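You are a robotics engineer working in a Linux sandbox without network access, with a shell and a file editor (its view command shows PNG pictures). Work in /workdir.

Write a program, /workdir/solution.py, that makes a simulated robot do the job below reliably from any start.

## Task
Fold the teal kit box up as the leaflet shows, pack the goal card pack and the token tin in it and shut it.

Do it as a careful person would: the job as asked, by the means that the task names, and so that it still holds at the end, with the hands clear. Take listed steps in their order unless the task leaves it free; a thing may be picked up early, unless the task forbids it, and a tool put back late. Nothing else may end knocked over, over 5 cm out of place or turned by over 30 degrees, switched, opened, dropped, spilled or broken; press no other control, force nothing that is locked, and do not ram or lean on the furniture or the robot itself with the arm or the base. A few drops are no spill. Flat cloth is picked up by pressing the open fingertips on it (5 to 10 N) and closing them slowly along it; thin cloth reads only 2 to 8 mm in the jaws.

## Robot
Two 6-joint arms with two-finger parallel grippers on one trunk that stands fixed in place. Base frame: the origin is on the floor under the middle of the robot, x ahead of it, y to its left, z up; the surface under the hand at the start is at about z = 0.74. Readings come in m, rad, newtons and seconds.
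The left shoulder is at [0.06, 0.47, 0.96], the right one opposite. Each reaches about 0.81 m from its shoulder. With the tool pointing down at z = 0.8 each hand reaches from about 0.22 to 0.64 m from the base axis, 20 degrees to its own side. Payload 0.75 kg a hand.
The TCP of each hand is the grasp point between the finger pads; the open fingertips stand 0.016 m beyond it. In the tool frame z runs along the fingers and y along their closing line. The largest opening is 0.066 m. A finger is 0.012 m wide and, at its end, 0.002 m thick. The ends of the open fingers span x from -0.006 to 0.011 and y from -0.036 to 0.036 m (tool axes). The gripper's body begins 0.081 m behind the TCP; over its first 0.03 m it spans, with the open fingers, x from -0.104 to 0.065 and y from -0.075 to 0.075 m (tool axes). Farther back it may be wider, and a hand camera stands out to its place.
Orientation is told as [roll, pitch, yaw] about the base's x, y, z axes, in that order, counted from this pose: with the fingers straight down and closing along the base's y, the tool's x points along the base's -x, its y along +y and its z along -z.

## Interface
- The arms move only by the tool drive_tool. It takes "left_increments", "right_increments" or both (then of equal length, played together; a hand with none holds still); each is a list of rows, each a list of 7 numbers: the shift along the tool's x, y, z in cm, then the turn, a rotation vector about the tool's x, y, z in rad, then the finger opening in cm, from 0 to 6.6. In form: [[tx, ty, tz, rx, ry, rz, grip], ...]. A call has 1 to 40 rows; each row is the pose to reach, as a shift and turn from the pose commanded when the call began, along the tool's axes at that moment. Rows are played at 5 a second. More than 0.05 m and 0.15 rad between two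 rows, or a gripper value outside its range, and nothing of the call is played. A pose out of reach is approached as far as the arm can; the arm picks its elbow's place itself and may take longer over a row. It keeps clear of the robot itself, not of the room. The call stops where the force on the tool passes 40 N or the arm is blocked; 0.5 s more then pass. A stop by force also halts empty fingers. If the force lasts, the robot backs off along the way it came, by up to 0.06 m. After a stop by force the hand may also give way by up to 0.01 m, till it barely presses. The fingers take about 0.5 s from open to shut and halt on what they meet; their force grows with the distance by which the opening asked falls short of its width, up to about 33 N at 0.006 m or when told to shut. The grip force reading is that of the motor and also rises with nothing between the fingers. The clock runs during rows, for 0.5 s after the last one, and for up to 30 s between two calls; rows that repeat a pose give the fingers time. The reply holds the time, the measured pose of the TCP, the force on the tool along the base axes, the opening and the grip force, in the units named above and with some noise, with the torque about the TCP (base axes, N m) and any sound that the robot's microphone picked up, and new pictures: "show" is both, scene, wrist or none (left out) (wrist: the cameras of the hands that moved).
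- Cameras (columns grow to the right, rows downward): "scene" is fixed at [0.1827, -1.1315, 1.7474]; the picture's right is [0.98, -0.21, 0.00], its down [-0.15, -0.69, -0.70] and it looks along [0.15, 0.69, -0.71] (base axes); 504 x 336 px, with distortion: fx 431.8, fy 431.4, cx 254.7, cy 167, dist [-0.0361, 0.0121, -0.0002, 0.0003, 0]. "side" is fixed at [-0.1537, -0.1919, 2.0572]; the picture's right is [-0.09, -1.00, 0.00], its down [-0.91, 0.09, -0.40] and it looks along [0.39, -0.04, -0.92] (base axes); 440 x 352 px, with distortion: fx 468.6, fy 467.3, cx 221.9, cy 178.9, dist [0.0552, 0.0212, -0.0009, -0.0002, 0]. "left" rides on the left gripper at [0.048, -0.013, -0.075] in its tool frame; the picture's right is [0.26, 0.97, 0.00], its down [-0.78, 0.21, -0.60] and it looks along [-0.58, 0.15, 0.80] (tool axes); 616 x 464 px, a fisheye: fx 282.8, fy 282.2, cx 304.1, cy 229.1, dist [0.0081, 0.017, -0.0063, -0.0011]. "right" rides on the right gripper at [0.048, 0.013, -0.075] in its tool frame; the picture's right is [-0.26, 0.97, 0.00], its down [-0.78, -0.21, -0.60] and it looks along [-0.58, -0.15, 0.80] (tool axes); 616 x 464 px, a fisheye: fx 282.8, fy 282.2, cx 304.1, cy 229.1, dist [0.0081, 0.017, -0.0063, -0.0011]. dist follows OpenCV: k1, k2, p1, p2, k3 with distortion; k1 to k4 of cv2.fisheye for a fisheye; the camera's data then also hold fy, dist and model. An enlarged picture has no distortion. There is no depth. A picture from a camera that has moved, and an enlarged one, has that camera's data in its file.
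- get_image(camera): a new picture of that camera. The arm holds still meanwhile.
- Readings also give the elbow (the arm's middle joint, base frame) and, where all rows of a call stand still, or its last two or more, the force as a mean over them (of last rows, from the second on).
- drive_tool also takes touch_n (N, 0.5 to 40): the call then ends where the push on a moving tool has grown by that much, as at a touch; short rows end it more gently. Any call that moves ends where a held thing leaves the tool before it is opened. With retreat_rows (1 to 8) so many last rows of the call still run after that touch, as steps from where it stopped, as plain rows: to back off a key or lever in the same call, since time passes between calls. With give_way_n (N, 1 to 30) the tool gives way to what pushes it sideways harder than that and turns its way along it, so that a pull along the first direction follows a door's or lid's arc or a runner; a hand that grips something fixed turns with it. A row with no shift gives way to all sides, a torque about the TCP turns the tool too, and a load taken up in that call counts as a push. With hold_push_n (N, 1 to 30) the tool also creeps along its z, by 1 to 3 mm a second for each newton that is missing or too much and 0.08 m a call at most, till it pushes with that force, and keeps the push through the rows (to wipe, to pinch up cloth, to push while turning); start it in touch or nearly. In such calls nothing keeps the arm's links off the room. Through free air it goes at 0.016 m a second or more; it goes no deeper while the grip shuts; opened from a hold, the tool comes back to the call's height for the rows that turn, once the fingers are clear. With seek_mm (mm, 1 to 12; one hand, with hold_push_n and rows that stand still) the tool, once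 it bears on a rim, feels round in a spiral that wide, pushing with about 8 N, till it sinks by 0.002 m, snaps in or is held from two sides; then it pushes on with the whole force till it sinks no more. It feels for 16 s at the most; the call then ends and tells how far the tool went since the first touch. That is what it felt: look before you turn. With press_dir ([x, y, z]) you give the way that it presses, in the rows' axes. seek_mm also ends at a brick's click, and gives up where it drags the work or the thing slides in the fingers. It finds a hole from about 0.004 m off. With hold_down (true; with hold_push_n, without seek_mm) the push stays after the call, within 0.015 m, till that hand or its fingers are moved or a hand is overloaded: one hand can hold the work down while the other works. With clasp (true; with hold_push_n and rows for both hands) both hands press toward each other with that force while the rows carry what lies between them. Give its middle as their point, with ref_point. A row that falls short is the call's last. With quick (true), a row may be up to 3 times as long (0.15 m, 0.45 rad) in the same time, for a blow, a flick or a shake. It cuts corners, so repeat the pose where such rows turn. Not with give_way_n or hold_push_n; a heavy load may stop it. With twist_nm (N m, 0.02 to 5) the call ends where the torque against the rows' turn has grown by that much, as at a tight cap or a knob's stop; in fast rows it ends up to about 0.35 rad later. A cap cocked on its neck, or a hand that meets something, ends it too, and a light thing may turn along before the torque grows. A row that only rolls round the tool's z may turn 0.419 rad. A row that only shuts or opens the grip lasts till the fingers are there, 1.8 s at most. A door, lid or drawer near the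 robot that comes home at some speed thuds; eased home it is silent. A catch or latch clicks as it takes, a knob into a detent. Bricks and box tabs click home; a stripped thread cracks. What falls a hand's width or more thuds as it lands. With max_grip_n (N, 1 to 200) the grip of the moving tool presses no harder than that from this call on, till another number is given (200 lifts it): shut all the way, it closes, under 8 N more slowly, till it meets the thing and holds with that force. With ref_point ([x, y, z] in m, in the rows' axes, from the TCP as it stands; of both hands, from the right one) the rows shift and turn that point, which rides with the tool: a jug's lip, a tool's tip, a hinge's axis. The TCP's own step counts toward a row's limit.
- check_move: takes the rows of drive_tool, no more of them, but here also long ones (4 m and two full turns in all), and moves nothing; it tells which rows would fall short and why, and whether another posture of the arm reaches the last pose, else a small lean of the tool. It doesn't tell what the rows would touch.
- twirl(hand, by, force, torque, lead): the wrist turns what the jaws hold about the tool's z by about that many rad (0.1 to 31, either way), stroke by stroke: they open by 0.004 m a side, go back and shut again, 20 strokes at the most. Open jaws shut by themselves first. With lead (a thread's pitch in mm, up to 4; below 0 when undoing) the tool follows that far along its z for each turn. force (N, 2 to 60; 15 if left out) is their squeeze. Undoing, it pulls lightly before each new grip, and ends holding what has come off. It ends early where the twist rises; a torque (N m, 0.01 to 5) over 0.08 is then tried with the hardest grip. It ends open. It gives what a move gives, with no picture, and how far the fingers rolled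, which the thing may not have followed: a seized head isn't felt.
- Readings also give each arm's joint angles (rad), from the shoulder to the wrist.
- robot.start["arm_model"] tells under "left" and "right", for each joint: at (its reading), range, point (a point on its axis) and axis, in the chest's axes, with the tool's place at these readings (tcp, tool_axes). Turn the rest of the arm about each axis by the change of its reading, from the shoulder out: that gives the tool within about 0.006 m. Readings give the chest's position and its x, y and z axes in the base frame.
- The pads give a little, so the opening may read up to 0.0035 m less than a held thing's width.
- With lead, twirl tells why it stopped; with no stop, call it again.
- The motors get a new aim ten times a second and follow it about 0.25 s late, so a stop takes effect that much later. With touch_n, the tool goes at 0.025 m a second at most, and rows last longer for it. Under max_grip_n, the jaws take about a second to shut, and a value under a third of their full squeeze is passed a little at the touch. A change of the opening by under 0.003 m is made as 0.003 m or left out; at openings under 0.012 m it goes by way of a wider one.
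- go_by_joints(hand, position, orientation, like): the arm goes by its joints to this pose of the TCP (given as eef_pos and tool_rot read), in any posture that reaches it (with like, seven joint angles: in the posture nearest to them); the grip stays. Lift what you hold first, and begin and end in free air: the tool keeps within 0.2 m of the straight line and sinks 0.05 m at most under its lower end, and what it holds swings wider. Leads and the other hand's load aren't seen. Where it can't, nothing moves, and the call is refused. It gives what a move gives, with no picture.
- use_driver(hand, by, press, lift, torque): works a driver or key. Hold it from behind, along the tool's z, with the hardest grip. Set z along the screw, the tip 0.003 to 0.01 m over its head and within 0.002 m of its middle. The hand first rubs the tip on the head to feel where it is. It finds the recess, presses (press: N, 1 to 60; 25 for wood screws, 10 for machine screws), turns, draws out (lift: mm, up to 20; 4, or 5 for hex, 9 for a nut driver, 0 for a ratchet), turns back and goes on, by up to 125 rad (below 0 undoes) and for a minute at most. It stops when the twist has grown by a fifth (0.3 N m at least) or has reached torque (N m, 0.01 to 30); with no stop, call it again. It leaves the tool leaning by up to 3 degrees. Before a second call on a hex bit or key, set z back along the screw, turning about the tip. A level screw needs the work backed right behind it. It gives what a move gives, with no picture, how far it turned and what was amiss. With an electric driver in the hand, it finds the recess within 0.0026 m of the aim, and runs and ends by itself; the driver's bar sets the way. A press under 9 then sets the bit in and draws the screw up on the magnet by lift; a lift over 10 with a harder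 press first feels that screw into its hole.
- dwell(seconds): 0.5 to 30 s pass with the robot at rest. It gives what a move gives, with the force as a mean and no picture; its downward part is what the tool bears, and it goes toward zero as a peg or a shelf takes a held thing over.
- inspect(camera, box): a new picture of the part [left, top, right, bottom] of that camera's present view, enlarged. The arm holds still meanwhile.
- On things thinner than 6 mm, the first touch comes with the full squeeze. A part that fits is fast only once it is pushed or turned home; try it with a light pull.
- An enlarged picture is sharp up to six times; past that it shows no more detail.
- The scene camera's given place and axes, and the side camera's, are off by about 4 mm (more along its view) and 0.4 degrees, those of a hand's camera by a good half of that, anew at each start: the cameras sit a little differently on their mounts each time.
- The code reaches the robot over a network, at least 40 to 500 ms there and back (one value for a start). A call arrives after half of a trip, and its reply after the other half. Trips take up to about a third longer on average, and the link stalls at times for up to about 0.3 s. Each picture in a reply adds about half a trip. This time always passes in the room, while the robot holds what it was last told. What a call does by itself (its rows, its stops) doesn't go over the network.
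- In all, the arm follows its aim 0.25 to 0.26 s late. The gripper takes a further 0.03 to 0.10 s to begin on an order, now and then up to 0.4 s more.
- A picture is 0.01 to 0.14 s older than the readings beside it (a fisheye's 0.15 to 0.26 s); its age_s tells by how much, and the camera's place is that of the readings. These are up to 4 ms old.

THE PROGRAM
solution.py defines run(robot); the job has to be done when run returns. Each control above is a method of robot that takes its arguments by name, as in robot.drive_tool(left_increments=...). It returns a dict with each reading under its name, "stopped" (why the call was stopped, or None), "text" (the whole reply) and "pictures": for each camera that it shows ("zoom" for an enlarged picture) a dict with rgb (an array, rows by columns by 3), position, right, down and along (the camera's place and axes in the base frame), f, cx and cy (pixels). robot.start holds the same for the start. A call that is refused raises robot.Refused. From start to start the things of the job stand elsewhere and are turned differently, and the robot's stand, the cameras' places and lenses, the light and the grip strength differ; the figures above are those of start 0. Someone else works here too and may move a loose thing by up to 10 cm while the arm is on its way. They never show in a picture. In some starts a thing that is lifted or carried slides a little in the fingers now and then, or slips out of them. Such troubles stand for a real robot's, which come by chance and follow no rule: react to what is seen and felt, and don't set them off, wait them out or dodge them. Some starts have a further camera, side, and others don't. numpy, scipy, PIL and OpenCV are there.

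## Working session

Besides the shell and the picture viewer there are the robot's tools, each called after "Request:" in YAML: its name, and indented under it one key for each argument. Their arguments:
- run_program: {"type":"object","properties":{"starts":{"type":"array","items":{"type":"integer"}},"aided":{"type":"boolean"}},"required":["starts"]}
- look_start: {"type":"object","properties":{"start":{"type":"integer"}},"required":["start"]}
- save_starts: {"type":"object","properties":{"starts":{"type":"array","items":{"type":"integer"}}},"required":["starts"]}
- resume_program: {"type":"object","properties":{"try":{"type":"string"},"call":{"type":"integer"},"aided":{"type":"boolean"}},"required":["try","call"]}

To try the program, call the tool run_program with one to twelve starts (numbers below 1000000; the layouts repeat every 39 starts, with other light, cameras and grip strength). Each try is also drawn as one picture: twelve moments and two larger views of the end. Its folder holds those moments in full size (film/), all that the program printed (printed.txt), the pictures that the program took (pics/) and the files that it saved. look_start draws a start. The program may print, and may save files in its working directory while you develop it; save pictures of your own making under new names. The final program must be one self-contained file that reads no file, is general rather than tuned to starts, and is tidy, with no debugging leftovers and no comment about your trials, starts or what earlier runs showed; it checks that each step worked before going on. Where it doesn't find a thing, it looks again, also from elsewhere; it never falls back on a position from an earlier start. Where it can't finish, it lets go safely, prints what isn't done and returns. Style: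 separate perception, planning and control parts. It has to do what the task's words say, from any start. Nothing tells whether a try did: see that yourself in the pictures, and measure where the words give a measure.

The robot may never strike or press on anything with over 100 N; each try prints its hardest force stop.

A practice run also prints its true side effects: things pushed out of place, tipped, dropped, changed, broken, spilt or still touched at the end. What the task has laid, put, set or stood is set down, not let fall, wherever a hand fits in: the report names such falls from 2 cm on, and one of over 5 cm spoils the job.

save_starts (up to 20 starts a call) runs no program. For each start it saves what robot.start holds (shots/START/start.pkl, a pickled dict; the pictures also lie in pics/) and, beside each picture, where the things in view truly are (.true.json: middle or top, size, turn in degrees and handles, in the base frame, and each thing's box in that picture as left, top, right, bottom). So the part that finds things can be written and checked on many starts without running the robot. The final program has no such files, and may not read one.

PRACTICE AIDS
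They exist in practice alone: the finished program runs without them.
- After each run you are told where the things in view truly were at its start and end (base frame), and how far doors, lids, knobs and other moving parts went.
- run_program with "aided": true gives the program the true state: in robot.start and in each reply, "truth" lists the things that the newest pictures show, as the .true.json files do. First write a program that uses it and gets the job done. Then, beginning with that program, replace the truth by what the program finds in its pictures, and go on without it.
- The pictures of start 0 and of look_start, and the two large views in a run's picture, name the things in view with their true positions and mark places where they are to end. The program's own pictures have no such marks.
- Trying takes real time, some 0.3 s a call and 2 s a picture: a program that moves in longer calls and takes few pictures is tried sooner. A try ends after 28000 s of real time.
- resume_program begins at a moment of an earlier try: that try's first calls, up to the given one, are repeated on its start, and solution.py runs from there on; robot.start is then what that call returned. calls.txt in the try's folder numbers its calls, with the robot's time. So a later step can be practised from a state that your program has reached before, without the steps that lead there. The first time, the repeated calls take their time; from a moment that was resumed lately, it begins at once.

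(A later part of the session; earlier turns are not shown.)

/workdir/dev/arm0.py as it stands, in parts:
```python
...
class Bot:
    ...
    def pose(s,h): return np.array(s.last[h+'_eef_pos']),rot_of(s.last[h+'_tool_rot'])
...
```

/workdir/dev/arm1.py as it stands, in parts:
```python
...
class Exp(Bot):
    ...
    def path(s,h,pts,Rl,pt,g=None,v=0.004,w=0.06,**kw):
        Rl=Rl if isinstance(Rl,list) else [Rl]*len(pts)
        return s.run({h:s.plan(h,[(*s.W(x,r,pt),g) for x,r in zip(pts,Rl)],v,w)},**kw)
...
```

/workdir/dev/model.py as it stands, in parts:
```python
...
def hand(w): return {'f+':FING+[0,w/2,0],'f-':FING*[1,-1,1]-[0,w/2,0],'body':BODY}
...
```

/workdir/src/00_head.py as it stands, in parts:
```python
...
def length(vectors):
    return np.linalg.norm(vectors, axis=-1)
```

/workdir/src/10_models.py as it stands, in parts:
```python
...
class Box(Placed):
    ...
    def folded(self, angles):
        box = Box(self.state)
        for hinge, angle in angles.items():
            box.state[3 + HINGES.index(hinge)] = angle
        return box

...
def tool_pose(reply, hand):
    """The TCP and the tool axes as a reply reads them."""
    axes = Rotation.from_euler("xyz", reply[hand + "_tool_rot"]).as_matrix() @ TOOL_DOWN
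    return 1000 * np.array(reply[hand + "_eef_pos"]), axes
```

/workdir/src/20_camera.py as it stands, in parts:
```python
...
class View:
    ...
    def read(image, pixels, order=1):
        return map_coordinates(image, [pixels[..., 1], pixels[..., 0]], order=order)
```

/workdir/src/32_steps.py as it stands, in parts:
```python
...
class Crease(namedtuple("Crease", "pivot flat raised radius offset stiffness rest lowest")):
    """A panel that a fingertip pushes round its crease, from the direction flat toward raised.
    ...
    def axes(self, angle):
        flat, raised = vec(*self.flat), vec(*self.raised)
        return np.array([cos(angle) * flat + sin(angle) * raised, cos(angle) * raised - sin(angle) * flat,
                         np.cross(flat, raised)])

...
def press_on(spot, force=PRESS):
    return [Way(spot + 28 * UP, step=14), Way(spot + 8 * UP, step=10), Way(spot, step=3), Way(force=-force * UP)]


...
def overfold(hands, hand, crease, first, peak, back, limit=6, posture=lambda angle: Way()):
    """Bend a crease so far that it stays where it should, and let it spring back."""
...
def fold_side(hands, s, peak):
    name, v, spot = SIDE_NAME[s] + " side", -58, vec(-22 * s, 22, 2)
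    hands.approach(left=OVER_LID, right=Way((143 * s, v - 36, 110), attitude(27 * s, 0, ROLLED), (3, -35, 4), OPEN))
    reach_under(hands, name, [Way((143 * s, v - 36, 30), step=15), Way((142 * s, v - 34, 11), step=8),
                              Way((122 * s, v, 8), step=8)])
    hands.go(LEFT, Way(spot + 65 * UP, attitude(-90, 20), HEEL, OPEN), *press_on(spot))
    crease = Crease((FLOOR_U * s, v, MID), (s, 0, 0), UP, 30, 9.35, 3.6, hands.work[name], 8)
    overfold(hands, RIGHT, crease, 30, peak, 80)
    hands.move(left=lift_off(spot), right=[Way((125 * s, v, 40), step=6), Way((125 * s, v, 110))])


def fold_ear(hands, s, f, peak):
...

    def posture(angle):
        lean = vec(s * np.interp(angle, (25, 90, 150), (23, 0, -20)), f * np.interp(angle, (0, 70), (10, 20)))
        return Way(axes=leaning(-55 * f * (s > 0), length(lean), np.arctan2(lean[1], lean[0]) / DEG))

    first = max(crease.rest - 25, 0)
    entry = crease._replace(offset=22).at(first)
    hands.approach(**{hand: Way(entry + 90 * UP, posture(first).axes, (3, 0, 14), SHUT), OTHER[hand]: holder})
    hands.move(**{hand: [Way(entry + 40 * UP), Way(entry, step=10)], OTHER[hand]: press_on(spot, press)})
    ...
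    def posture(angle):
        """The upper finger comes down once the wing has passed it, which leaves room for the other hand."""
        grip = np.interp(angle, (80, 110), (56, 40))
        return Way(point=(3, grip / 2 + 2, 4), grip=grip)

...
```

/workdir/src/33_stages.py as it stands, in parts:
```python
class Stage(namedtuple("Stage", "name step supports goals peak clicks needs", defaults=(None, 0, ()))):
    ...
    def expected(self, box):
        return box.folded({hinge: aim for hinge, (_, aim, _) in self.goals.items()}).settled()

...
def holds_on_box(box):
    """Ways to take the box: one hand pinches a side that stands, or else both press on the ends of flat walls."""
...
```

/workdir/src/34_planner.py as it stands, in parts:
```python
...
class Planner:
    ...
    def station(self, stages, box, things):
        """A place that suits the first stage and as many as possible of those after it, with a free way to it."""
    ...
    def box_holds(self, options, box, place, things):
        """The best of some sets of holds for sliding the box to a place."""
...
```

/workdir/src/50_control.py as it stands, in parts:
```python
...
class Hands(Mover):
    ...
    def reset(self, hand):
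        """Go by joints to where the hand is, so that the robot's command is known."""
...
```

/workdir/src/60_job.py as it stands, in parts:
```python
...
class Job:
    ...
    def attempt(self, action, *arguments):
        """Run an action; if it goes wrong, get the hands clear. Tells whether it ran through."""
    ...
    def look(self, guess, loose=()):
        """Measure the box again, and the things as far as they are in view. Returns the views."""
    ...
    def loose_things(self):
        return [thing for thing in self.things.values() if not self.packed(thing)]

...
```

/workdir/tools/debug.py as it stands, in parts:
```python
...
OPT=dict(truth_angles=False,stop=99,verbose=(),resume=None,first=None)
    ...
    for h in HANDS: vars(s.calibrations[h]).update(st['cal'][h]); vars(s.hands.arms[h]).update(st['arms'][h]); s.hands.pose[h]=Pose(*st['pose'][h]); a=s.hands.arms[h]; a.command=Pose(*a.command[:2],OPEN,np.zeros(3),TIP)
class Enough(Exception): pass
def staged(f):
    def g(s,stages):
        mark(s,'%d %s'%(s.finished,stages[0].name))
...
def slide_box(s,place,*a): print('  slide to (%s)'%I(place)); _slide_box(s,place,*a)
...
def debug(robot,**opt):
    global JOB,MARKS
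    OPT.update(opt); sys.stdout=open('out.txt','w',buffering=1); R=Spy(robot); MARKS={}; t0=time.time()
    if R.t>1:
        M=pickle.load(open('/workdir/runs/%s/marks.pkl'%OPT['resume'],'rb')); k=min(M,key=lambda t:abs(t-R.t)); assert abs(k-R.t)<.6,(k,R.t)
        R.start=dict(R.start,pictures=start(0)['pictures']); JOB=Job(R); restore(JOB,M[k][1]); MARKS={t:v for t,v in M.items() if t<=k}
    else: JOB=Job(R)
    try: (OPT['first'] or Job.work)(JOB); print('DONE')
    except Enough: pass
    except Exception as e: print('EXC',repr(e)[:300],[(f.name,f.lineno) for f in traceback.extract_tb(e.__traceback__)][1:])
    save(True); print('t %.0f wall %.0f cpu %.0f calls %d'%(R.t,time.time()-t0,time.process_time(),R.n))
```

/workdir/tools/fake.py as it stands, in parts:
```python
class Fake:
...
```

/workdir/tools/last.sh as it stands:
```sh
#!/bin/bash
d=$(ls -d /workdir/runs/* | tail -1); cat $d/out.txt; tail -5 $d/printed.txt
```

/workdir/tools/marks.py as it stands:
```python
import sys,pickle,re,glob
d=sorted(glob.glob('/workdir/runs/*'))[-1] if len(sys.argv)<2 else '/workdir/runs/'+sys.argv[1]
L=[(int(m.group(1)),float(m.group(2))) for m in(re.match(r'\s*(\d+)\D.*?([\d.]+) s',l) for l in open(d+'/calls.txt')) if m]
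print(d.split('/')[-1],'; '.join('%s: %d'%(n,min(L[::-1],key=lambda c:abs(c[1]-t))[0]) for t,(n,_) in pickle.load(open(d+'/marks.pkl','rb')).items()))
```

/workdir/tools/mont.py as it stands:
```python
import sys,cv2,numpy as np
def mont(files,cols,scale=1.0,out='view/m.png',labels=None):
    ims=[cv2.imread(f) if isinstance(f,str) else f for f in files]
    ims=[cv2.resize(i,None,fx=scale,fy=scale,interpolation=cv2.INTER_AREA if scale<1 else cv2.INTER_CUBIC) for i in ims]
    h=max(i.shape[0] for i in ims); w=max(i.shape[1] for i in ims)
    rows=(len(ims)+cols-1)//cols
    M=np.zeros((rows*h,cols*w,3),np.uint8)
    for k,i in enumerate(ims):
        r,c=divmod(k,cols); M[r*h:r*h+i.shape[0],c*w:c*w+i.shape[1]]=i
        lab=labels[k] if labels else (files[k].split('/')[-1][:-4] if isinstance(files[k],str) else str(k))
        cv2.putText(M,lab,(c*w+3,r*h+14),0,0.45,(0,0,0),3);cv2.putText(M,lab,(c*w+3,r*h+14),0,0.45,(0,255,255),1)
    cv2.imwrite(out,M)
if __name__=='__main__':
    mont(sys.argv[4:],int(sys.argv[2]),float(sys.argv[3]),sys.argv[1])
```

Request:
resume_program:
  try: "073_start3"
  call: 80
  aided: true

```text
start 3: the program ran to its end; ended at 318 s after 32 calls; force stops 1, the hardest at 40 N; side effects: none; picture: runs/074_start3/film.png
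truly, at the start (base frame, m): teal kit box middle [0.329, 0.003, 0.741], turned -13.0 degrees; goal card pack middle [0.513, -0.021, 0.749], turned -144.0 degrees; teal kit box inside top [0.329, 0.005, 0.743], turned -13.0 degrees; token tin middle [0.527, 0.134, 0.749], turned -116.0 degrees; teal kit box lid middle [0.37, 0.18, 0.741], turned to 0.0 degrees (shut 90.0, open 0.0); teal kit box right front ear middle [0.41, -0.114, 0.741], turned to -0.0 degrees (shut 90.0, open 0.0); teal kit box back wall middle [0.35, 0.094, 0.741], turned to -0.0 degrees (shut 90.0, open 0.0); teal kit box right lid wing middle [0.464, 0.161, 0.741], turned to 0.0 degrees (shut 90.0, open 0.0); teal kit box wall top middle [0.302, -0.112, 0.741], turned to -0.0 degrees (shut 90.0, open 0.0); teal kit box lid flap middle [0.389, 0.261, 0.741], turned to 0.0 degrees (shut 90.0, open 0.0); teal kit box inner wall middle [0.297, -0.136, 0.741], turned to 0.0 degrees (shut 90.0, open 0.0); teal kit box front wall middle [0.308, -0.088, 0.741], turned to -0.0 degrees (shut 90.0, open 0.0); teal kit box right back ear middle [0.452, 0.069, 0.741], turned to 0.0 degrees (shut 90.0, open 0.0); teal kit box left lid wing middle [0.277, 0.204, 0.741], turned to 0.0 degrees (shut 90.0, open 0.0); teal kit box right side middle [0.432, -0.021, 0.741], turned to 0.0 degrees (shut 90.0, open 0.0); teal kit box left back ear middle [0.247, 0.117, 0.741], turned to 0.0 degrees (shut 90.0, open 0.0)
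truly, at the end (base frame, m): teal kit box middle [0.411, -0.015, 0.742], turned 24.0 degrees; goal card pack middle [0.553, -0.043, 0.749], turned -159.0 degrees; teal kit box inside top [0.411, -0.013, 0.743], turned 24.0 degrees; token tin middle [0.527, 0.134, 0.749], turned -116.0 degrees; teal kit box back wall middle [0.373, 0.07, 0.742], turned to -0.1 degrees (shut 90.0, open 0.0); teal kit box right side middle [0.493, 0.021, 0.763], turned to 76.9 degrees (shut 90.0, open 0.0); teal kit box right back ear middle [0.455, 0.106, 0.762], turned to -0.8 degrees (shut 90.0, open 0.0); teal kit box left front ear middle [0.368, -0.139, 0.762], turned to 6.1 degrees (shut 90.0, open 0.0); teal kit box left side middle [0.326, -0.053, 0.761], turned to 64.5 degrees (shut 90.0, open 0.0); teal kit box left back ear middle [0.288, 0.031, 0.761], turned to -0.2 degrees (shut 90.0, open 0.0); teal kit box lid middle [0.339, 0.146, 0.766], turned to 21.3 degrees (shut 90.0, open 0.0); teal kit box front wall middle [0.45, -0.1, 0.741], turned to 0.0 degrees (shut 90.0, open 0.0); teal kit box right front ear middle [0.53, -0.066, 0.763], turned to 2.6 degrees (shut 90.0, open 0.0); teal kit box right lid wing middle [0.425, 0.188, 0.767], turned to 0.0 degrees (shut 90.0, open 0.0); teal kit box left lid wing middle [0.251, 0.109, 0.767], turned to 0.1 degrees (shut 90.0, open 0.0); teal kit box wall top middle [0.46, -0.123, 0.742], turned to 0.0 degrees (shut 90.0, open 0.0)
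truly, parts that move: teal kit box lid turns from 90 (shut) to 0 (open) degrees: 0 at the start, 0 to 29.2 on the way, 21.3 at the end; teal kit box right front ear turns from 90 (shut) to 0 (open) degrees: -0 at the start, -11 to 23.7 on the way, 2.6 at the end; teal kit box back wall turns from 90 (shut) to 0 (open) degrees: -0 at the start, -2.5 to 0.6 on the way, -0.1 at the end; teal kit box right lid wing turns from 90 (shut) to 0 (open) degrees: 0 at the start, 0 to 0 on the way, 0 at the end; teal kit box wall top turns from 90 (shut) to 0 (open) degrees: -0 at the start, -0.1 to 0.4 on the way, 0 at the end; teal kit box lid flap turns from 90 (shut) to 0 (open) degrees: 0 at the start, 0 to 1.5 on the way, 1.4 at the end; teal kit box inner wall turns from 90 (shut) to 0 (open) degrees: 0 at the start, 0 to 1.3 on the way, 0.9 at the end; teal kit box front wall turns from 90 (shut) to 0 (open) degrees: -0 at the start, -2.2 to 0.4 on the way, 0 at the end
```

```bash
cd /workdir && tools/last.sh | cut -c1-210
```

```text
  act m12 more 0
    270.5 l(0 140 110)e(-1 0 -1)f(0 0 0)w0 F(1 -2 3)g15 r(-143 -94 110)e(-1 0 1)f(0 0 0)w65 F(1 0 3)g0 Ns=0 (396 -17 17 z1 t0)
    275.7 l(0 154 7)e(-2 1 -2)f(0 0 -2)w0 F(1 -3 3)g15 Ns=0 (396 -13 18 z24 t11)
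    280.0 r(-122 -58 8)e(0 -1 1)f(0 0 0)w65 F(-4 -3 4)g0 Ns=0 (396 -12 18 z26 t12)
    283.6 l(0 140 75)e(1 -2 0)f(0 0 0)w0 F(1 -1 -5)g15 Ns=0 (396 -15 17 z16 t7)
    288.7 l(22 22 2)e(-1 1 -1)f(0 0 -21)w65 F(3 -7 18)g0 Ns=14 (395 -15 16 z0 t0)
    290.9 r(-115 -58 8)e(-5 0 -2)f(1 0 3)w66 F(-12 -5 2)g0 l(22 22 2)e(-1 1 -1)f(-1 0 -21)w65 F(4 -6 22)g0 Ns=14 (395 -15 16 z0 t0)
    293.0 r(-112 -58 16)e(-4 0 -6)f(4 1 3)w66 F(-6 -1 -14)g0 l(22 22 2)e(-1 1 -1)f(-2 0 -21)w65 F(6 -5 20)g0 Ns=23 (395 -14 17 z0 t0)
    295.2 r(-108 -58 22)e(3 0 0)f(5 0 6)w66 F(-5 1 -13)g0 l(22 22 2)e(-1 2 -1)f(-2 0 -21)w66 F(5 -2 23)g0 Ns=61 (396 -14 17 z1 t0)
    297.4 r(-102 -58 27)e(1 0 -2)f(4 -1 6)w66 F(-6 0 -14)g0 l(22 22 2)e(-1 2 -1)f(-2 0 -21)w66 F(3 0 20)g0 Ns=69 (396 -14 17 z1 t0)
    299.5 r(-95 -58 31)e(3 -1 3)f(4 -2 6)w66 F(-6 0 -7)g0 l(22 22 2)e(0 3 -1)f(-2 1 -21)w66 F(4 -4 20)g0 Ns=100 (396 -14 18 z0 t0)
    301.7 r(-87 -58 33)e(4 1 5)f(4 -2 3)w65 F(-12 -2 5)g0 l(22 22 2)e(0 3 -1)f(-2 1 -21)w66 F(2 0 23)g0 Ns=105 (396 -14 18 z1 t0)
    303.8 r(-80 -58 32)e(-2 2 0)f(4 -1 0)w65 F(-13 -1 6)g0 l(22 22 2)e(0 3 -1)f(-2 1 -21)w66 F(0 5 23)g0 Ns=111 (396 -14 18 z1 t1)
   keys 306.0 [('stopped in row 3 (left hand)', 'the force on the tool passed its limit at 40 N (the readings')]
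    306.0 r(-72 -58 30)e(-8 6 0)f(4 -2 -2)w65 F(0 2 0)g0 l(22 22 2)e(-1 4 -1)f(-2 1 -21)w66 F(2 -2 2)g0 Ns=83 (409 -13 22 z1 t0)
Trying again: stopped in row 3 (left hand): the force on the tool passed its limit at 40 N (the readings are from after the stop); the commanded pose is now the measured one
DONE
t 318 wall 66 cpu 5 calls 32
```

```bash
cd /workdir && cat dev/model.py | head -60; ls runs/074_start3/ runs/074_start3/pics | head -40; python3 tools/clear.py 3 1 2
```

```text
from base import *
from scipy.spatial import cKDTree
HT=1.35
def _mir(P): return [(-u,v) for u,v in P[::-1]]
def _sym(P): return P+_mir(P)
# name: parent, hinge point (u,v), outward direction, outline (mm, flat, counter-clockwise)
PAN={'floor':(None,None,None,_sym([(84,-71.6),(84,71.6)])),
 'front wall':('floor',(0,-71.6),(0,-1),_sym([(84,-114.7),(84,-71.6)])),
 'wall top':('front wall',(0,-114.7),(0,-1),_sym([(81.5,-121.4),(81.5,-114.7)])),
 'inner wall':('wall top',(0,-121.4),(0,-1),_sym([(78.5,-162),(81.5,-121.4)])),
 'back wall':('floor',(0,71.6),(0,1),_sym([(84,71.6),(84,114.7)])),
 'lid':('back wall',(0,114.7),(0,1),_sym([(79.7,114.7),(79.7,247.6)])),
 'lid flap':('lid',(0,247.6),(0,1),_sym([(74.5,247.6),(63,282)]))}
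for n,s in(('right',1),('left',-1)):
    f=(lambda P:P) if s>0 else _mir
    PAN[n+' side']=('floor',(84*s,0),(s,0),f([(84,-68.2),(127.2,-68.2),(127.2,68.2),(84,68.2)]))
    PAN[n+' front ear']=(n+' side',(0,-68.2),(0,-1),f([(86.8,-123.5),(115,-123.5),(125,-107),(125,-68.2),(86.8,-68.2)]))
    PAN[n+' back ear']=(n+' side',(0,68.2),(0,1),f([(86.8,68.2),(125,68.2),(125,100),(115,117.5),(86.8,117.5)]))
    PAN[n+' lid wing']=('lid',(79.6*s,0),(s,0),f([(79.6,120.5),(88,123),(98,131),(108,144),(114.5,158),(114.5,227),(79.6,240.5)]))
def frames(ang):
    Q=Rx(-ang.get('rock',0)*D); p=np.array([0,114.7,0]); T={'floor':(Q,p-Q@p)}
    for n,(par,hp,o,_) in PAN.items():
        if par:
            R,t=T[par]; Q=rv(np.array([o[1],-o[0],0.])*ang.get(n,0)*D); p=np.array([*hp,HT]); T[n]=(R@Q,t+R@(p-Q@p))
    return T
def _hull(A,B,n=3.):
    A,B=np.array(A,float),np.array(B,float); out=[]
    for t in np.linspace(0,1,int(np.linalg.norm(A.mean(0)-B.mean(0))/n)+2):
        P=A+(B-A)*t
        for i in range(4):
            a,b=P[i],P[(i+1)%4]; k=int(np.linalg.norm(a-b)/n)+1; out+=[a+(b-a)*j/k for j in range(k)]
    return np.array(out)
def _q(x0,x1,y0,y1,z): return [(x0,y0,z),(x1,y0,z),(x1,y1,z),(x0,y1,z)]
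FING=np.vstack([_hull(_q(-3,9,0,2,16),_q(-26,30,6,25,-48)),_hull(_q(-26,30,6,25,-48),_q(-19,19,7,25,-74),5)])
BODY=np.vstack([_hull(_q(-15,21,-75,75,-74),_q(-15,21,-75,75,-98),6),_hull(_q(43,65,-24,24,-70),_q(20,65,-24,24,-92),6),_hull(_q(-40,13,-25,25,-86),_q(-40,13,-25,25,-133),8),_hull(_q(-110,-95,-25,25,-97),_q(-110,-40,-25,25,-137),8),_hull(_q(-33,33,-33,33,-133),_q(-33,33,-33,33,-220),10)])
def hand(w): return {'f+':FING+[0,w/2,0],'f-':FING*[1,-1,1]-[0,w/2,0],'body':BODY}
def pdist(X,T,n):
    R,t=T[n]; Y=(X-t)@R; P=np.array(PAN[n][3],float); E=np.roll(P,-1,0)-P; N=np.c_[E[:,1],-E[:,0]]/np.linalg.norm(E,axis=1)[:,None]
    d=(Y[:,:2]@N.T-(P*N).sum(1)).max(1); z=np.abs(Y[:,2]-HT)-HT
    return np.where((d<0)&(z<0),np.maximum(d,z),np.hypot(np.maximum(d,0),np.maximum(z,0))).min()
def draw(ang,hands,view,size=420,scale=0.9,ctr=(0,40,50)):
    """orthographic sketch; view=(azimuth, elevation); hands: list of (p mm, R, w) in the box frame"""
    a,e=view[0]*D,view[1]*D; d=np.array([np.cos(a)*np.cos(e),np.sin(a)*np.cos(e),np.sin(e)]); r=np.array([-np.sin(a),np.cos(a),0]); up=np.cross(d,r)
    px=lambda X: np.round(np.c_[(X-ctr)@r,-(X-ctr)@up]*scale+size/2).astype(np.int32)
    im=np.full((size,size,3),255,np.uint8); T=frames(ang)
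    for n,(R,t) in T.items():
        P=np.c_[PAN[n][3],np.full(len(PAN[n][3]),HT)]@R.T+t; cv2.polylines(im,[px(P)],True,(130,130,0),1,cv2.LINE_AA)
    for (p,R,w),c in zip(hands,((0,0,200),(200,0,0))):
        q=px(np.vstack(list(hand(w).values()))@R.T+p); ok=((q>=0)&(q<size)).all(1); im[q[ok,1],q[ok,0]]=c
    return im
runs/074_start3/:
calls.txt
film
film.png
hov.pkl
looks.pkl
marks.pkl
out.txt
pics
printed.txt
solution.py

runs/074_start3/pics:
108_left.json
108_left.png
108_right.json
108_right.png
109_left.json
109_left.png
109_right.json
109_right.png
110_scene.json
110_scene.png
112_scene.json
112_scene.png
114_scene.json
114_scene.png
116_scene.json
116_scene.png
118_scene.json
118_scene.png
120_scene.json
120_scene.png
122_scene.json
122_scene.png
124_scene.json
124_scene.png
126_scene.json
126_scene.png
128_scene.json
1 raise the far side [334.  66. -18.] 41s {'r-table': (17, 2, 13), 'cmd': (16, 13, 0)}
2 raise the near side [404.  52.  24.] 40s {'r-table': (17, 2, 13), 'cmd': (15, 16, 0)}
```

```bash
cd /workdir && cat tools/fake.py; cat > /tmp/j.py <<'E'
exec(open('/workdir/tools/lib.py').read()); exec(open('/workdir/tools/fake.py').read())
sys.path.insert(0,'/workdir/dev'); import model
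I=lambda a:' '.join('%d'%round(x) for x in a)
R=Fake(3); J=Job(R); H=J.hands
for h in HANDS: H.reset(h)
H.approach=H.travel; H.missing=lambda h: np.zeros(3); H.tip=H.aim; _play=H.play
box=Box((396,-14,18)).folded({'lid':25,'far side':80}); H.work=box
def cloud(p): return np.vstack(list(model.hand(p.grip).values()))@p.axes.T+p.tcp
def play(paths,**o):
    _play(paths,**o)
    C={h:cloud(H.arms[h].command) for h in HANDS}; T={h:cloud(H.pose[h]) for h in HANDS}
    d,j=cKDTree(T[LEFT]).query(T[RIGHT]); m=d.argmin()
    print(*['%s (%s) q(%s)'%(h[0],I(H.aim(h)),I(H.arms[h].joints/DEG)) for h in HANDS],'true %d cmd %d'%(d.min(),cKDTree(C[LEFT]).query(C[RIGHT])[0].min()),I((T[LEFT][j[m]]-H.pose[LEFT].tcp)@H.pose[LEFT].axes),'|',I((T[RIGHT][m]-H.pose[RIGHT].tcp)@H.pose[RIGHT].axes))
H.play=play; STAGES[2].act(H)
E
python3 /tmp/j.py; python3 - <<'E'
import cv2,glob,numpy as np
f=sorted(glob.glob('/workdir/runs/074_start3/pics/*scene.png'))[-3:]
ims=[cv2.resize(cv2.imread(x)[40:200,180:380],None,fx=2.6,fy=2.6,interpolation=cv2.INTER_CUBIC) for x in f]
cv2.imwrite('/workdir/view/a.png',np.hstack(ims))
E
```

```text
class Fake:
    class Refused(Exception): pass
    def __init__(s,n):
        s.start=st=start(n); s.t=st['t']; s.n=0; s.p={h:tool_pose(st,h) for h in HANDS}; s.w={h:66 for h in HANDS}
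    def rep(s):
        s.n+=1; r=dict(t=s.t,stopped=None,text='',pictures=s.start['pictures'])
        for h,(p,R) in s.p.items(): r.update({h+'_eef_pos':(p/1000).tolist(),h+'_tool_rot':Rotation.from_matrix(R@TOOL_DOWN).as_euler('xyz').tolist(),h+'_width':s.w[h]/1000,h+'_finger_force':0,h+'_force':[0,0,0]})
        return r
    def go_by_joints(s,hand,position,orientation,like=None):
        s.p[hand]=np.array(position)*1000,Rotation.from_euler('xyz',orientation).as_matrix()@TOOL_DOWN; s.t+=2; return s.rep()
    def drive_tool(s,**k):
        for h in HANDS:
            rows=k.get(h+'_increments')
            if not rows: continue
            assert len(rows)<=40; p0,R0=s.p[h]
            for r in rows:
                p=p0+R0@np.array(r[:3])*10; R=R0@rotation(r[3:6]); pp,RR=s.p[h]; d=length(p-pp),length(rotation_vector(RR.T@R))
                assert d[0]<=50 and d[1]<=.15,('step',h,d); s.p[h]=p,R; s.w[h]=r[6]*10
            T=len(rows)/5+.5
        s.t+=T; return s.rep()
    def dwell(s,seconds): s.t+=seconds; return s.rep()
    def get_image(s,camera): return s.rep()
l (0 140 110) q(49 25 94 2 57 -24) r (-143 -94 110) q(-40 10 138 -114 37 55) true 146 cmd 145 -110 -25 -97 | -3 35 16
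l (0 154 7) q(49 34 101 3 40 -26) r (-143 -94 110) q(-40 10 138 -114 37 55) true 141 cmd 141 -110 -25 -120 | -3 35 16
l (0 154 7) q(49 34 101 3 40 -26) r (-122 -58 8) q(-44 34 129 -134 44 76) true 120 cmd 113 -110 -25 -97 | -6 38 7
l (0 140 75) q(49 28 96 2 52 -24) r (-122 -58 8) q(-44 34 129 -134 44 76) true 147 cmd 149 -110 -25 -97 | -15 75 -74
l (22 22 2) q(50 49 75 12 38 -30) r (-122 -58 8) q(-44 34 129 -134 44 76) true 66 cmd 66 -26 -58 -48 | -3 35 16
l (22 22 2) q(50 49 75 12 38 -30) r (-115 -58 8) q(-44 34 128 -133 44 74) true 60 cmd 56 -26 -58 -48 | -3 35 16
l (22 22 2) q(50 49 75 12 38 -30) r (-112 -58 16) q(-44 33 128 -131 43 73) true 57 cmd 52 -26 -58 -48 | -3 35 16
l (22 22 2) q(50 49 75 12 38 -30) r (-108 -58 22) q(-43 32 127 -130 42 71) true 52 cmd 42 -26 -58 -48 | -3 35 16
l (22 22 2) q(50 49 75 12 38 -30) r (-102 -58 27) q(-43 31 126 -128 41 69) true 48 cmd 31 -26 -58 -48 | -3 35 16
l (22 22 2) q(50 49 75 12 38 -30) r (-95 -58 31) q(-42 31 125 -126 40 67) true 43 cmd 21 -26 -58 -48 | -3 35 16
l (22 22 2) q(50 49 75 12 38 -30) r (-87 -58 33) q(-42 32 123 -124 40 65) true 39 cmd 15 -26 -58 -48 | -3 35 16
l (22 22 2) q(50 49 75 12 38 -30) r (-80 -58 32) q(-41 32 122 -122 39 64) true 34 cmd 9 -26 -58 -48 | -3 35 16
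l (22 22 2) q(50 49 75 12 38 -30) r (-72 -58 30) q(-41 33 120 -121 39 63) true 30 cmd 9 -26 -58 -48 | 2 35 16
l (22 22 2) q(50 49 75 12 38 -30) r (-65 -58 27) q(-40 34 118 -120 39 62) true 27 cmd 12 -26 -58 -48 | 9 35 16
l (22 22 2) q(50 49 75 12 38 -30) r (-60 -58 21) q(-40 36 117 -120 39 62) true 24 cmd 16 -26 -58 -48 | 9 35 16
l (22 22 2) q(50 49 75 12 38 -30) r (-60 -58 21) q(-40 36 117 -120 39 62) true 24 cmd 16 -26 -58 -48 | 9 35 16
l (22 22 2) q(50 49 75 12 38 -30) r (-98 -58 29) q(-43 31 125 -127 41 68) true 46 cmd 59 -26 -58 -48 | -3 35 16
l (22 22 92) q(50 40 73 10 49 -27) r (-125 -58 110) q(-45 14 131 -116 34 52) true 68 cmd 62 -26 -58 -48 | -3 35 16
```

View /workdir/view/a.png

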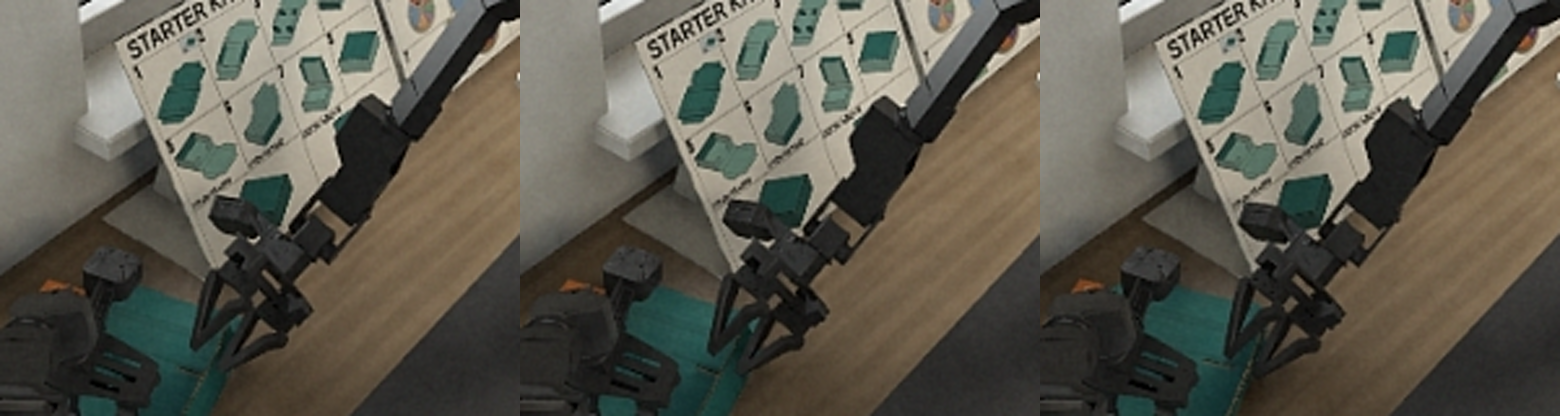

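```bash
cd /workdir && python3 - <<'E'
import sys; sys.path.insert(0,'/workdir/tools'); from sub import sub
sub('tools/debug.py',"""M=pickle.load(open('/workdir/runs/%s/marks.pkl'%OPT['resume'],'rb')); k=min(M,key=lambda t:abs(t-R.t)); assert abs(k-R.t)<.6,(k,R.t)""",
"""import glob; here=np.r_[tuple(tool_pose(R.start,h)[0] for h in HANDS)]
        Ms=[pickle.load(open(f,'rb')) for r in OPT['resume'].split() for f in glob.glob('/workdir/runs/%s*/marks.pkl'%r)]
        off=lambda M,t: abs(t-R.t)+length(np.r_[tuple(M[t][1]['pose'][h][0] for h in HANDS)]-here)/200
        M,k=min(((M,t) for M in Ms for t in M),key=lambda p:off(*p)); assert abs(k-R.t)<.6,(k,R.t)""")
sub('tools/debug.py',"class Enough(Exception): pass","""class Enough(Exception): pass
def once(job):
    st=STAGES[job.finished]; job.hands.work=job.box; OPT['verbose']=(job.finished,); job.attempt(st.act,job.hands,0); job.look(st.expected(job.box),st.goals)""")
sub('src/32_steps.py','''    name, v, spot = SIDE_NAME[s] + " side", -58, vec(-22 * s, 22, 2)
''','''    def posture(angle):
        """The upper finger comes down once the side has passed it, which leaves room for the other hand."""
        grip = np.interp(angle, (75, 110), (OPEN, 46))
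        return Way(point=(3, -grip / 2 - 2, 4), grip=grip)

    name, v, spot = SIDE_NAME[s] + " side", -58, vec(-29 * s, 24, 2)
''')
sub('src/32_steps.py','''HEEL, OPEN), *press_on(spot))
    crease = Crease((FLOOR_U * s''','''HEEL, 52), *press_on(spot))
    crease = Crease((FLOOR_U * s''')
sub('src/32_steps.py','overfold(hands, RIGHT, crease, 30, peak, 80)','overfold(hands, RIGHT, crease, 30, peak, 80, 6, posture)')
E
python3 /tmp/j.py | cut -c1-140 | sed -n 9,17p; cat > solution.py <<'E'
exec(open('/workdir/tools/debug.py').read())
def run(robot): debug(robot,resume='073',first=once,watch=['near side'])
E
```

```text
l (29 24 2) q(49 49 75 12 39 -31) r (-102 -58 27) q(-43 31 126 -128 41 69) true 59 cmd 40 -15 -75 -74 | -3 35 16
l (29 24 2) q(49 49 75 12 39 -31) r (-95 -58 31) q(-42 32 125 -126 41 68) true 58 cmd 36 -26 -51 -48 | -3 32 16
l (29 24 2) q(49 49 75 12 39 -31) r (-87 -58 33) q(-41 32 124 -125 41 67) true 56 cmd 33 -26 -51 -48 | -3 28 16
l (29 24 2) q(49 49 75 12 39 -31) r (-80 -58 32) q(-41 33 122 -123 41 66) true 54 cmd 33 -26 -51 -48 | -3 25 16
l (29 24 2) q(49 49 75 12 39 -31) r (-72 -58 30) q(-40 34 121 -122 40 65) true 49 cmd 33 -26 -51 -48 | -3 25 16
l (29 24 2) q(49 49 75 12 39 -31) r (-65 -58 27) q(-40 36 119 -121 40 64) true 46 cmd 36 -25 -50 -45 | -3 25 16
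l (29 24 2) q(49 49 75 12 39 -31) r (-60 -58 21) q(-39 37 118 -121 40 64) true 45 cmd 41 -23 -48 -39 | -1 25 16
l (29 24 2) q(49 49 75 12 39 -31) r (-60 -58 21) q(-39 37 118 -121 40 64) true 45 cmd 41 -23 -48 -39 | -1 25 16
l (29 24 2) q(49 49 75 12 39 -31) r (-98 -58 29) q(-42 32 126 -127 41 68) true 59 cmd 69 -26 -51 -48 | -3 34 16
```

Request:
resume_program:
  try: "073_start3"
  call: 80
  aided: true

```text
start 3: the program ran to its end; ended at 328 s after 38 calls; force stops 0; side effects: none; picture: runs/075_start3/film.png
truly, at the start (base frame, m): teal kit box middle [0.329, 0.003, 0.741], turned -13.0 degrees; goal card pack middle [0.513, -0.021, 0.749], turned -144.0 degrees; teal kit box inside top [0.329, 0.005, 0.743], turned -13.0 degrees; token tin middle [0.527, 0.134, 0.749], turned -116.0 degrees; teal kit box lid middle [0.37, 0.18, 0.741], turned to 0.0 degrees (shut 90.0, open 0.0); teal kit box right front ear middle [0.41, -0.114, 0.741], turned to -0.0 degrees (shut 90.0, open 0.0); teal kit box back wall middle [0.35, 0.094, 0.741], turned to -0.0 degrees (shut 90.0, open 0.0); teal kit box right lid wing middle [0.464, 0.161, 0.741], turned to 0.0 degrees (shut 90.0, open 0.0); teal kit box wall top middle [0.302, -0.112, 0.741], turned to -0.0 degrees (shut 90.0, open 0.0); teal kit box lid flap middle [0.389, 0.261, 0.741], turned to 0.0 degrees (shut 90.0, open 0.0); teal kit box inner wall middle [0.297, -0.136, 0.741], turned to 0.0 degrees (shut 90.0, open 0.0); teal kit box front wall middle [0.308, -0.088, 0.741], turned to -0.0 degrees (shut 90.0, open 0.0); teal kit box right back ear middle [0.452, 0.069, 0.741], turned to 0.0 degrees (shut 90.0, open 0.0); teal kit box left lid wing middle [0.277, 0.204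, 0.741], turned to 0.0 degrees (shut 90.0, open 0.0); teal kit box right side middle [0.432, -0.021, 0.741], turned to 0.0 degrees (shut 90.0, open 0.0); teal kit box left back ear middle [0.247, 0.117, 0.741], turned to 0.0 degrees (shut 90.0, open 0.0)
truly, at the end (base frame, m): teal kit box middle [0.398, -0.014, 0.742], turned 18.0 degrees; goal card pack middle [0.542, -0.048, 0.749], turned -161.0 degrees; teal kit box inside top [0.398, -0.012, 0.743], turned 18.0 degrees; token tin middle [0.527, 0.134, 0.749], turned -116.0 degrees; teal kit box right lid wing middle [0.432, 0.186, 0.766], turned to 0.0 degrees (shut 90.0, open 0.0); teal kit box right back ear middle [0.454, 0.102, 0.762], turned to -0.8 degrees (shut 90.0, open 0.0); teal kit box lid middle [0.342, 0.154, 0.765], turned to 20.7 degrees (shut 90.0, open 0.0); teal kit box left front ear middle [0.345, -0.132, 0.763], turned to -2.3 degrees (shut 90.0, open 0.0); teal kit box lid flap middle [0.318, 0.228, 0.795], turned to 1.4 degrees (shut 90.0, open 0.0); teal kit box wall top middle [0.435, -0.126, 0.742], turned to 0.3 degrees (shut 90.0, open 0.0); teal kit box inner wall middle [0.443, -0.149, 0.742], turned to 1.1 degrees (shut 90.0, open 0.0); teal kit box front wall middle [0.428, -0.103, 0.742], turned to 0.1 degrees (shut 90.0, open 0.0); teal kit box right front ear middle [0.513, -0.076, 0.762], turned to -1.2 degrees (shut 90.0, open 0.0); teal kit box back wall middle [0.369, 0.074, 0.741], turned to -0.0 degrees (shut 90.0, open 0.0); teal kit box right side middle [0.482, 0.014, 0.763], turned to 76.9 degrees (shut 90.0, open 0.0); teal kit box left side middle [0.316, -0.041, 0.763], turned to 84.1 degrees (shut 90.0, open 0.0)
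truly, parts that move: teal kit box lid turns from 90 (shut) to 0 (open) degrees: 0 at the start, 0 to 20.7 on the way, 20.7 at the end; teal kit box right front ear turns from 90 (shut) to 0 (open) degrees: -0 at the start, -1.2 to -0 on the way, -1.2 at the end; teal kit box back wall turns from 90 (shut) to 0 (open) degrees: -0 at the start, -1.6 to 0.5 on the way, -0 at the end; teal kit box right lid wing turns from 90 (shut) to 0 (open) degrees: 0 at the start, 0 to 0 on the way, 0 at the end; teal kit box wall top turns from 90 (shut) to 0 (open) degrees: -0 at the start, -0.2 to 0.3 on the way, 0.3 at the end; teal kit box lid flap turns from 90 (shut) to 0 (open) degrees: 0 at the start, 0 to 1.4 on the way, 1.4 at the end; teal kit box inner wall turns from 90 (shut) to 0 (open) degrees: 0 at the start, 0 to 1.2 on the way, 1.1 at the end; teal kit box front wall turns from 90 (shut) to 0 (open) degrees: -0 at the start, -2 to 0.4 on the way, 0.1 at the end
```

Request:
resume_program:
  try: "073_start3"
  call: 190
  aided: true

```text
start 3: the program ran to its end; ended at 612 s after 32 calls; force stops 1, the hardest at 40 N; side effects: none; picture: runs/076_start3/film.png
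truly, at the start (base frame, m): teal kit box middle [0.329, 0.003, 0.741], turned -13.0 degrees; goal card pack middle [0.513, -0.021, 0.749], turned -144.0 degrees; teal kit box inside top [0.329, 0.005, 0.743], turned -13.0 degrees; token tin middle [0.527, 0.134, 0.749], turned -116.0 degrees; teal kit box lid middle [0.37, 0.18, 0.741], turned to 0.0 degrees (shut 90.0, open 0.0); teal kit box right front ear middle [0.41, -0.114, 0.741], turned to -0.0 degrees (shut 90.0, open 0.0); teal kit box back wall middle [0.35, 0.094, 0.741], turned to -0.0 degrees (shut 90.0, open 0.0); teal kit box right lid wing middle [0.464, 0.161, 0.741], turned to 0.0 degrees (shut 90.0, open 0.0); teal kit box wall top middle [0.302, -0.112, 0.741], turned to -0.0 degrees (shut 90.0, open 0.0); teal kit box lid flap middle [0.389, 0.261, 0.741], turned to 0.0 degrees (shut 90.0, open 0.0); teal kit box inner wall middle [0.297, -0.136, 0.741], turned to 0.0 degrees (shut 90.0, open 0.0); teal kit box front wall middle [0.308, -0.088, 0.741], turned to -0.0 degrees (shut 90.0, open 0.0); teal kit box right back ear middle [0.452, 0.069, 0.741], turned to 0.0 degrees (shut 90.0, open 0.0); teal kit box left lid wing middle [0.277, 0.204, 0.741], turned to 0.0 degrees (shut 90.0, open 0.0); teal kit box right side middle [0.432, -0.021, 0.741], turned to 0.0 degrees (shut 90.0, open 0.0); teal kit box left back ear middle [0.247, 0.117, 0.741], turned to 0.0 degrees (shut 90.0, open 0.0)
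truly, at the end (base frame, m): teal kit box middle [0.383, 0.084, 0.742], turned 18.0 degrees; goal card pack middle [0.553, -0.043, 0.749], turned -161.0 degrees; teal kit box inside top [0.382, 0.086, 0.743], turned 18.0 degrees; token tin middle [0.527, 0.134, 0.749], turned -116.0 degrees; teal kit box right lid wing middle [0.419, 0.284, 0.769], turned to 0.0 degrees (shut 90.0, open 0.0); teal kit box right back ear middle [0.428, 0.171, 0.77], turned to 89.9 degrees (shut 90.0, open 0.0); teal kit box left front ear middle [0.347, -0.015, 0.766], turned to 55.2 degrees (shut 90.0, open 0.0); teal kit box right front ear middle [0.468, 0.037, 0.771], turned to 84.2 degrees (shut 90.0, open 0.0); teal kit box lid middle [0.329, 0.252, 0.767], turned to 22.9 degrees (shut 90.0, open 0.0); teal kit box lid flap middle [0.305, 0.325, 0.8], turned to 1.3 degrees (shut 90.0, open 0.0); teal kit box wall top middle [0.419, -0.028, 0.742], turned to 0.5 degrees (shut 90.0, open 0.0); teal kit box inner wall middle [0.427, -0.051, 0.742], turned to 0.9 degrees (shut 90.0, open 0.0); teal kit box front wall middle [0.412, -0.004, 0.742], turned to 0.1 degrees (shut 90.0, open 0.0); teal kit box back wall middle [0.354, 0.173, 0.742], turned to -0.0 degrees (shut 90.0, open 0.0); teal kit box right side middle [0.47, 0.113, 0.762], turned to 68.5 degrees (shut 90.0, open 0.0); teal kit box left side middle [0.3, 0.058, 0.763], turned to 82.3 degrees (shut 90.0, open 0.0)
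truly, parts that move: teal kit box lid turns from 90 (shut) to 0 (open) degrees: 0 at the start, 0 to 23.1 on the way, 22.9 at the end; teal kit box right front ear turns from 90 (shut) to 0 (open) degrees: -0 at the start, -1.2 to 154.5 on the way, 84.2 at the end; teal kit box back wall turns from 90 (shut) to 0 (open) degrees: -0 at the start, -11.8 to 1.3 on the way, -0 at the end; teal kit box right lid wing turns from 90 (shut) to 0 (open) degrees: 0 at the start, 0 to 0 on the way, 0 at the end; teal kit box wall top turns from 90 (shut) to 0 (open) degrees: -0 at the start, -0.1 to 0.5 on the way, 0.5 at the end; teal kit box lid flap turns from 90 (shut) to 0 (open) degrees: 0 at the start, 0 to 1.4 on the way, 1.3 at the end; teal kit box inner wall turns from 90 (shut) to 0 (open) degrees: 0 at the start, 0 to 1.1 on the way, 0.9 at the end; teal kit box front wall turns from 90 (shut) to 0 (open) degrees: -0 at the start, -1.9 to 2.6 on the way, 0.1 at the end
```

```bash
cd /workdir && tail -9 runs/075_start3/out.txt | cut -c1-170;  cat runs/076_start3/out.txt | cut -c1-190
```

```text
    306.0 r(-72 -58 30)e(7 -7 2)f(3 -2 -1)w45 l(29 24 2)e(2 5 -1)f(-1 1 -21)w52 Ns=135 (397 -13 18 z0 t0)
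    308.2 r(-65 -58 27)e(3 -6 1)f(2 -1 -4)w44 l(29 24 2)e(2 5 -1)f(-1 0 -21)w52 Ns=142 (397 -13 18 z0 t0)
    310.3 r(-60 -58 21)e(-4 1 4)f(1 1 -6)w42 l(29 24 2)e(2 5 -1)f(-1 0 -21)w52 Ns=144 (397 -13 18 z0 t0)
    312.3 r(-60 -58 21)e(-4 2 3)f(4 3 -10)w42 l(29 24 2)e(2 5 -1)f(-2 -1 -21)w52 Ns=144 (397 -13 18 z0 t0)
    315.7 r(-98 -58 29)e(-1 -1 1)f(0 0 0)w63 l(29 24 2)e(2 5 -1)f(0 0 -21)w52 Ns=84 (397 -13 18 z0 t0)
    319.3 l(29 24 92)e(0 0 1)f(0 0 0)w51 r(-125 -58 110)e(2 2 3)f(0 0 0)w63 Ns=84 (398 -14 18 z1 t0)
  327 see (395 -15 19) moved (2 3 1) true(398 -14 18 z1 t0) Ns=85/84 Nbe=6/-9 s90
DONE
t 327 wall 81 cpu 6 calls 38
  act m11 more 0
    566.8 r(-108 -103 106)e(3 1 2)f(0 0 0)w0 l(0 92 92)e(1 -1 0)f(0 0 0)w66 Nfe=-2 Ns=82 (380 80 17 z1 t0)
    571.6 r(-108 -103 16)e(-1 1 0)f(0 0 0)w0 l(0 92 2)e(0 0 0)f(0 0 -21)w65 Nfe=-2 Ns=82 (380 80 17 z0 t0)
    574.8 r(-82 -104 19)e(-1 3 1)f(1 0 0)w0 l(0 92 2)e(0 1 0)f(0 0 -21)w65 Nfe=16 Ns=86 (380 80 17 z1 t0)
    577.1 r(-73 -101 20)e(2 1 -1)f(1 0 0)w0 l(0 92 2)e(0 1 0)f(0 0 -21)w65 Nfe=30 Ns=90 (380 80 17 z0 t0)
    579.4 r(-65 -97 21)e(0 1 0)f(-1 -1 2)w0 l(0 92 2)e(0 1 0)f(0 0 -21)w66 Nfe=42 Ns=92 (380 80 17 z1 t1)
    581.6 r(-58 -90 22)e(-2 2 1)f(-1 -1 2)w0 l(0 92 2)e(0 1 0)f(1 0 -21)w66 Nfe=55 Ns=92 (380 80 17 z2 t1)
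    583.8 r(-53 -82 22)e(-3 2 -1)f(-1 0 1)w0 l(0 92 2)e(0 1 0)f(0 0 -21)w66 Nfe=70 Ns=92 (380 80 17 z1 t0)
    586.0 r(-51 -73 23)e(-3 2 0)f(-1 0 1)w0 l(0 92 2)e(0 1 0)f(1 0 -21)w66 Nfe=85 Ns=92 (380 80 17 z1 t0)
    588.1 r(-51 -64 23)e(-2 -2 -1)f(-1 0 1)w0 l(0 92 2)e(0 1 0)f(0 0 -21)w66 Nfe=94 Ns=92 (380 80 17 z1 t0)
    590.3 r(-53 -55 22)e(0 -11 -2)f(-1 0 1)w0 l(0 92 2)e(0 2 0)f(0 0 -21)w66 Nfe=94 Ns=92 (380 81 17 z0 t0)
    592.4 r(-58 -47 22)e(6 -18 -2)f(1 3 0)w0 l(0 92 2)e(2 3 0)f(0 -1 -21)w66 Nfe=94 Ns=92 (382 83 18 z0 t0)
    594.6 r(-64 -40 21)e(12 -23 -1)f(0 3 -1)w0 l(0 92 2)e(3 4 0)f(0 -2 -21)w66 Nfe=94 Ns=92 (382 84 18 z0 t0)
    596.5 r(-64 -40 21)e(12 -22 -1)f(-1 3 -1)w0 l(0 92 2)e(3 5 0)f(0 -2 -21)w66 Nfe=94 Ns=92 (382 85 17 z0 t0)
    600.4 r(-56 -88 22)e(0 -2 0)f(0 0 0)w0 l(0 92 2)e(3 5 0)f(0 0 -21)w66 Nfe=56 Ns=82 (382 85 17 z0 t0)
    604.0 r(-61 -97 111)e(1 -1 1)f(0 0 0)w0 l(0 92 92)e(0 -1 2)f(0 0 0)w66 Nfe=55 Ns=82 (383 84 18 z1 t0)
  611 see (379 83 18) moved (3 5 1) true(383 84 18 z1 t0) Nfe=56/55 s87
DONE
t 611 wall 73 cpu 7 calls 32
```

```bash
cd /workdir && python3 tools/marks.py 073_start15; python3 tools/marks.py 073_start10; python3 tools/marks.py 073_start8 | cut -c1-80; sed -n 23,32p runs/073_start10/out.txt | cut -c1-120; cat > solution.py <<'E'
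exec(open('/workdir/tools/debug.py').read())
def first(job):
    st=STAGES[job.finished:]; p=job.planner.station(st,job.box,job.loose_things())
    for h in job.planner.box_holds(holds_on_box(job.box),job.box,p,job.loose_things()): print(h.hand,h.way.at,h.way.axes[:,2].round(2))
    job.slide_box(p)
def run(robot): debug(robot,resume='073',first=first,verbose=('slide','tow'),forces=1)
E
```

```text
073_start15 0 shift: 11; 0 shift: 20; 0 act: 38; 1 raise the far side: 45; 1 act: 63; 2 raise the near side: 83; 2 act: 89; 3 turn in the far back ear: 112; 3 act: 118; 4 turn in the near back ear: 136; 4 act: 142; 4 act: 166; 5 act: 184; 6 shift: 201
073_start10 0 shift: 11; 0 act: 29; 1 raise the far side: 36; 1 act: 60; 1 act: 80; 2 raise the near side: 97; 2 act: 103; 2 act: 171; 2 act: 237
073_start8 0 shift: 11; 0 shift: 20; 0 shift: 29; 0 shift: 38; 0 shift: 47; 0 sh
  341 see (390 51 18) moved (0 -1 0) true(392 55 18 z1 t0) Ffe=6/-6 s96
  act m18 more 0
  392 see (410 68 29) moved (21 16 11) true(413 71 29 z1 t0) Ffe=6/-6 Ns=65/64 s95
  slide to (404 24 18)
  416 see (411 68 29) moved (7 44 11) true(413 71 29 z1 t0) Ffe=8/-6 s94
  slide to (404 24 18)
  439 see (411 68 29) moved (7 44 11) true(413 71 29 z1 t0) Ffe=7/-6 s95
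  slide to (404 24 18)
  462 see (411 68 29) moved (7 44 11) true(413 71 29 z1 t0) Ffe=8/-6 s94
  slide to (404 24 18)
```

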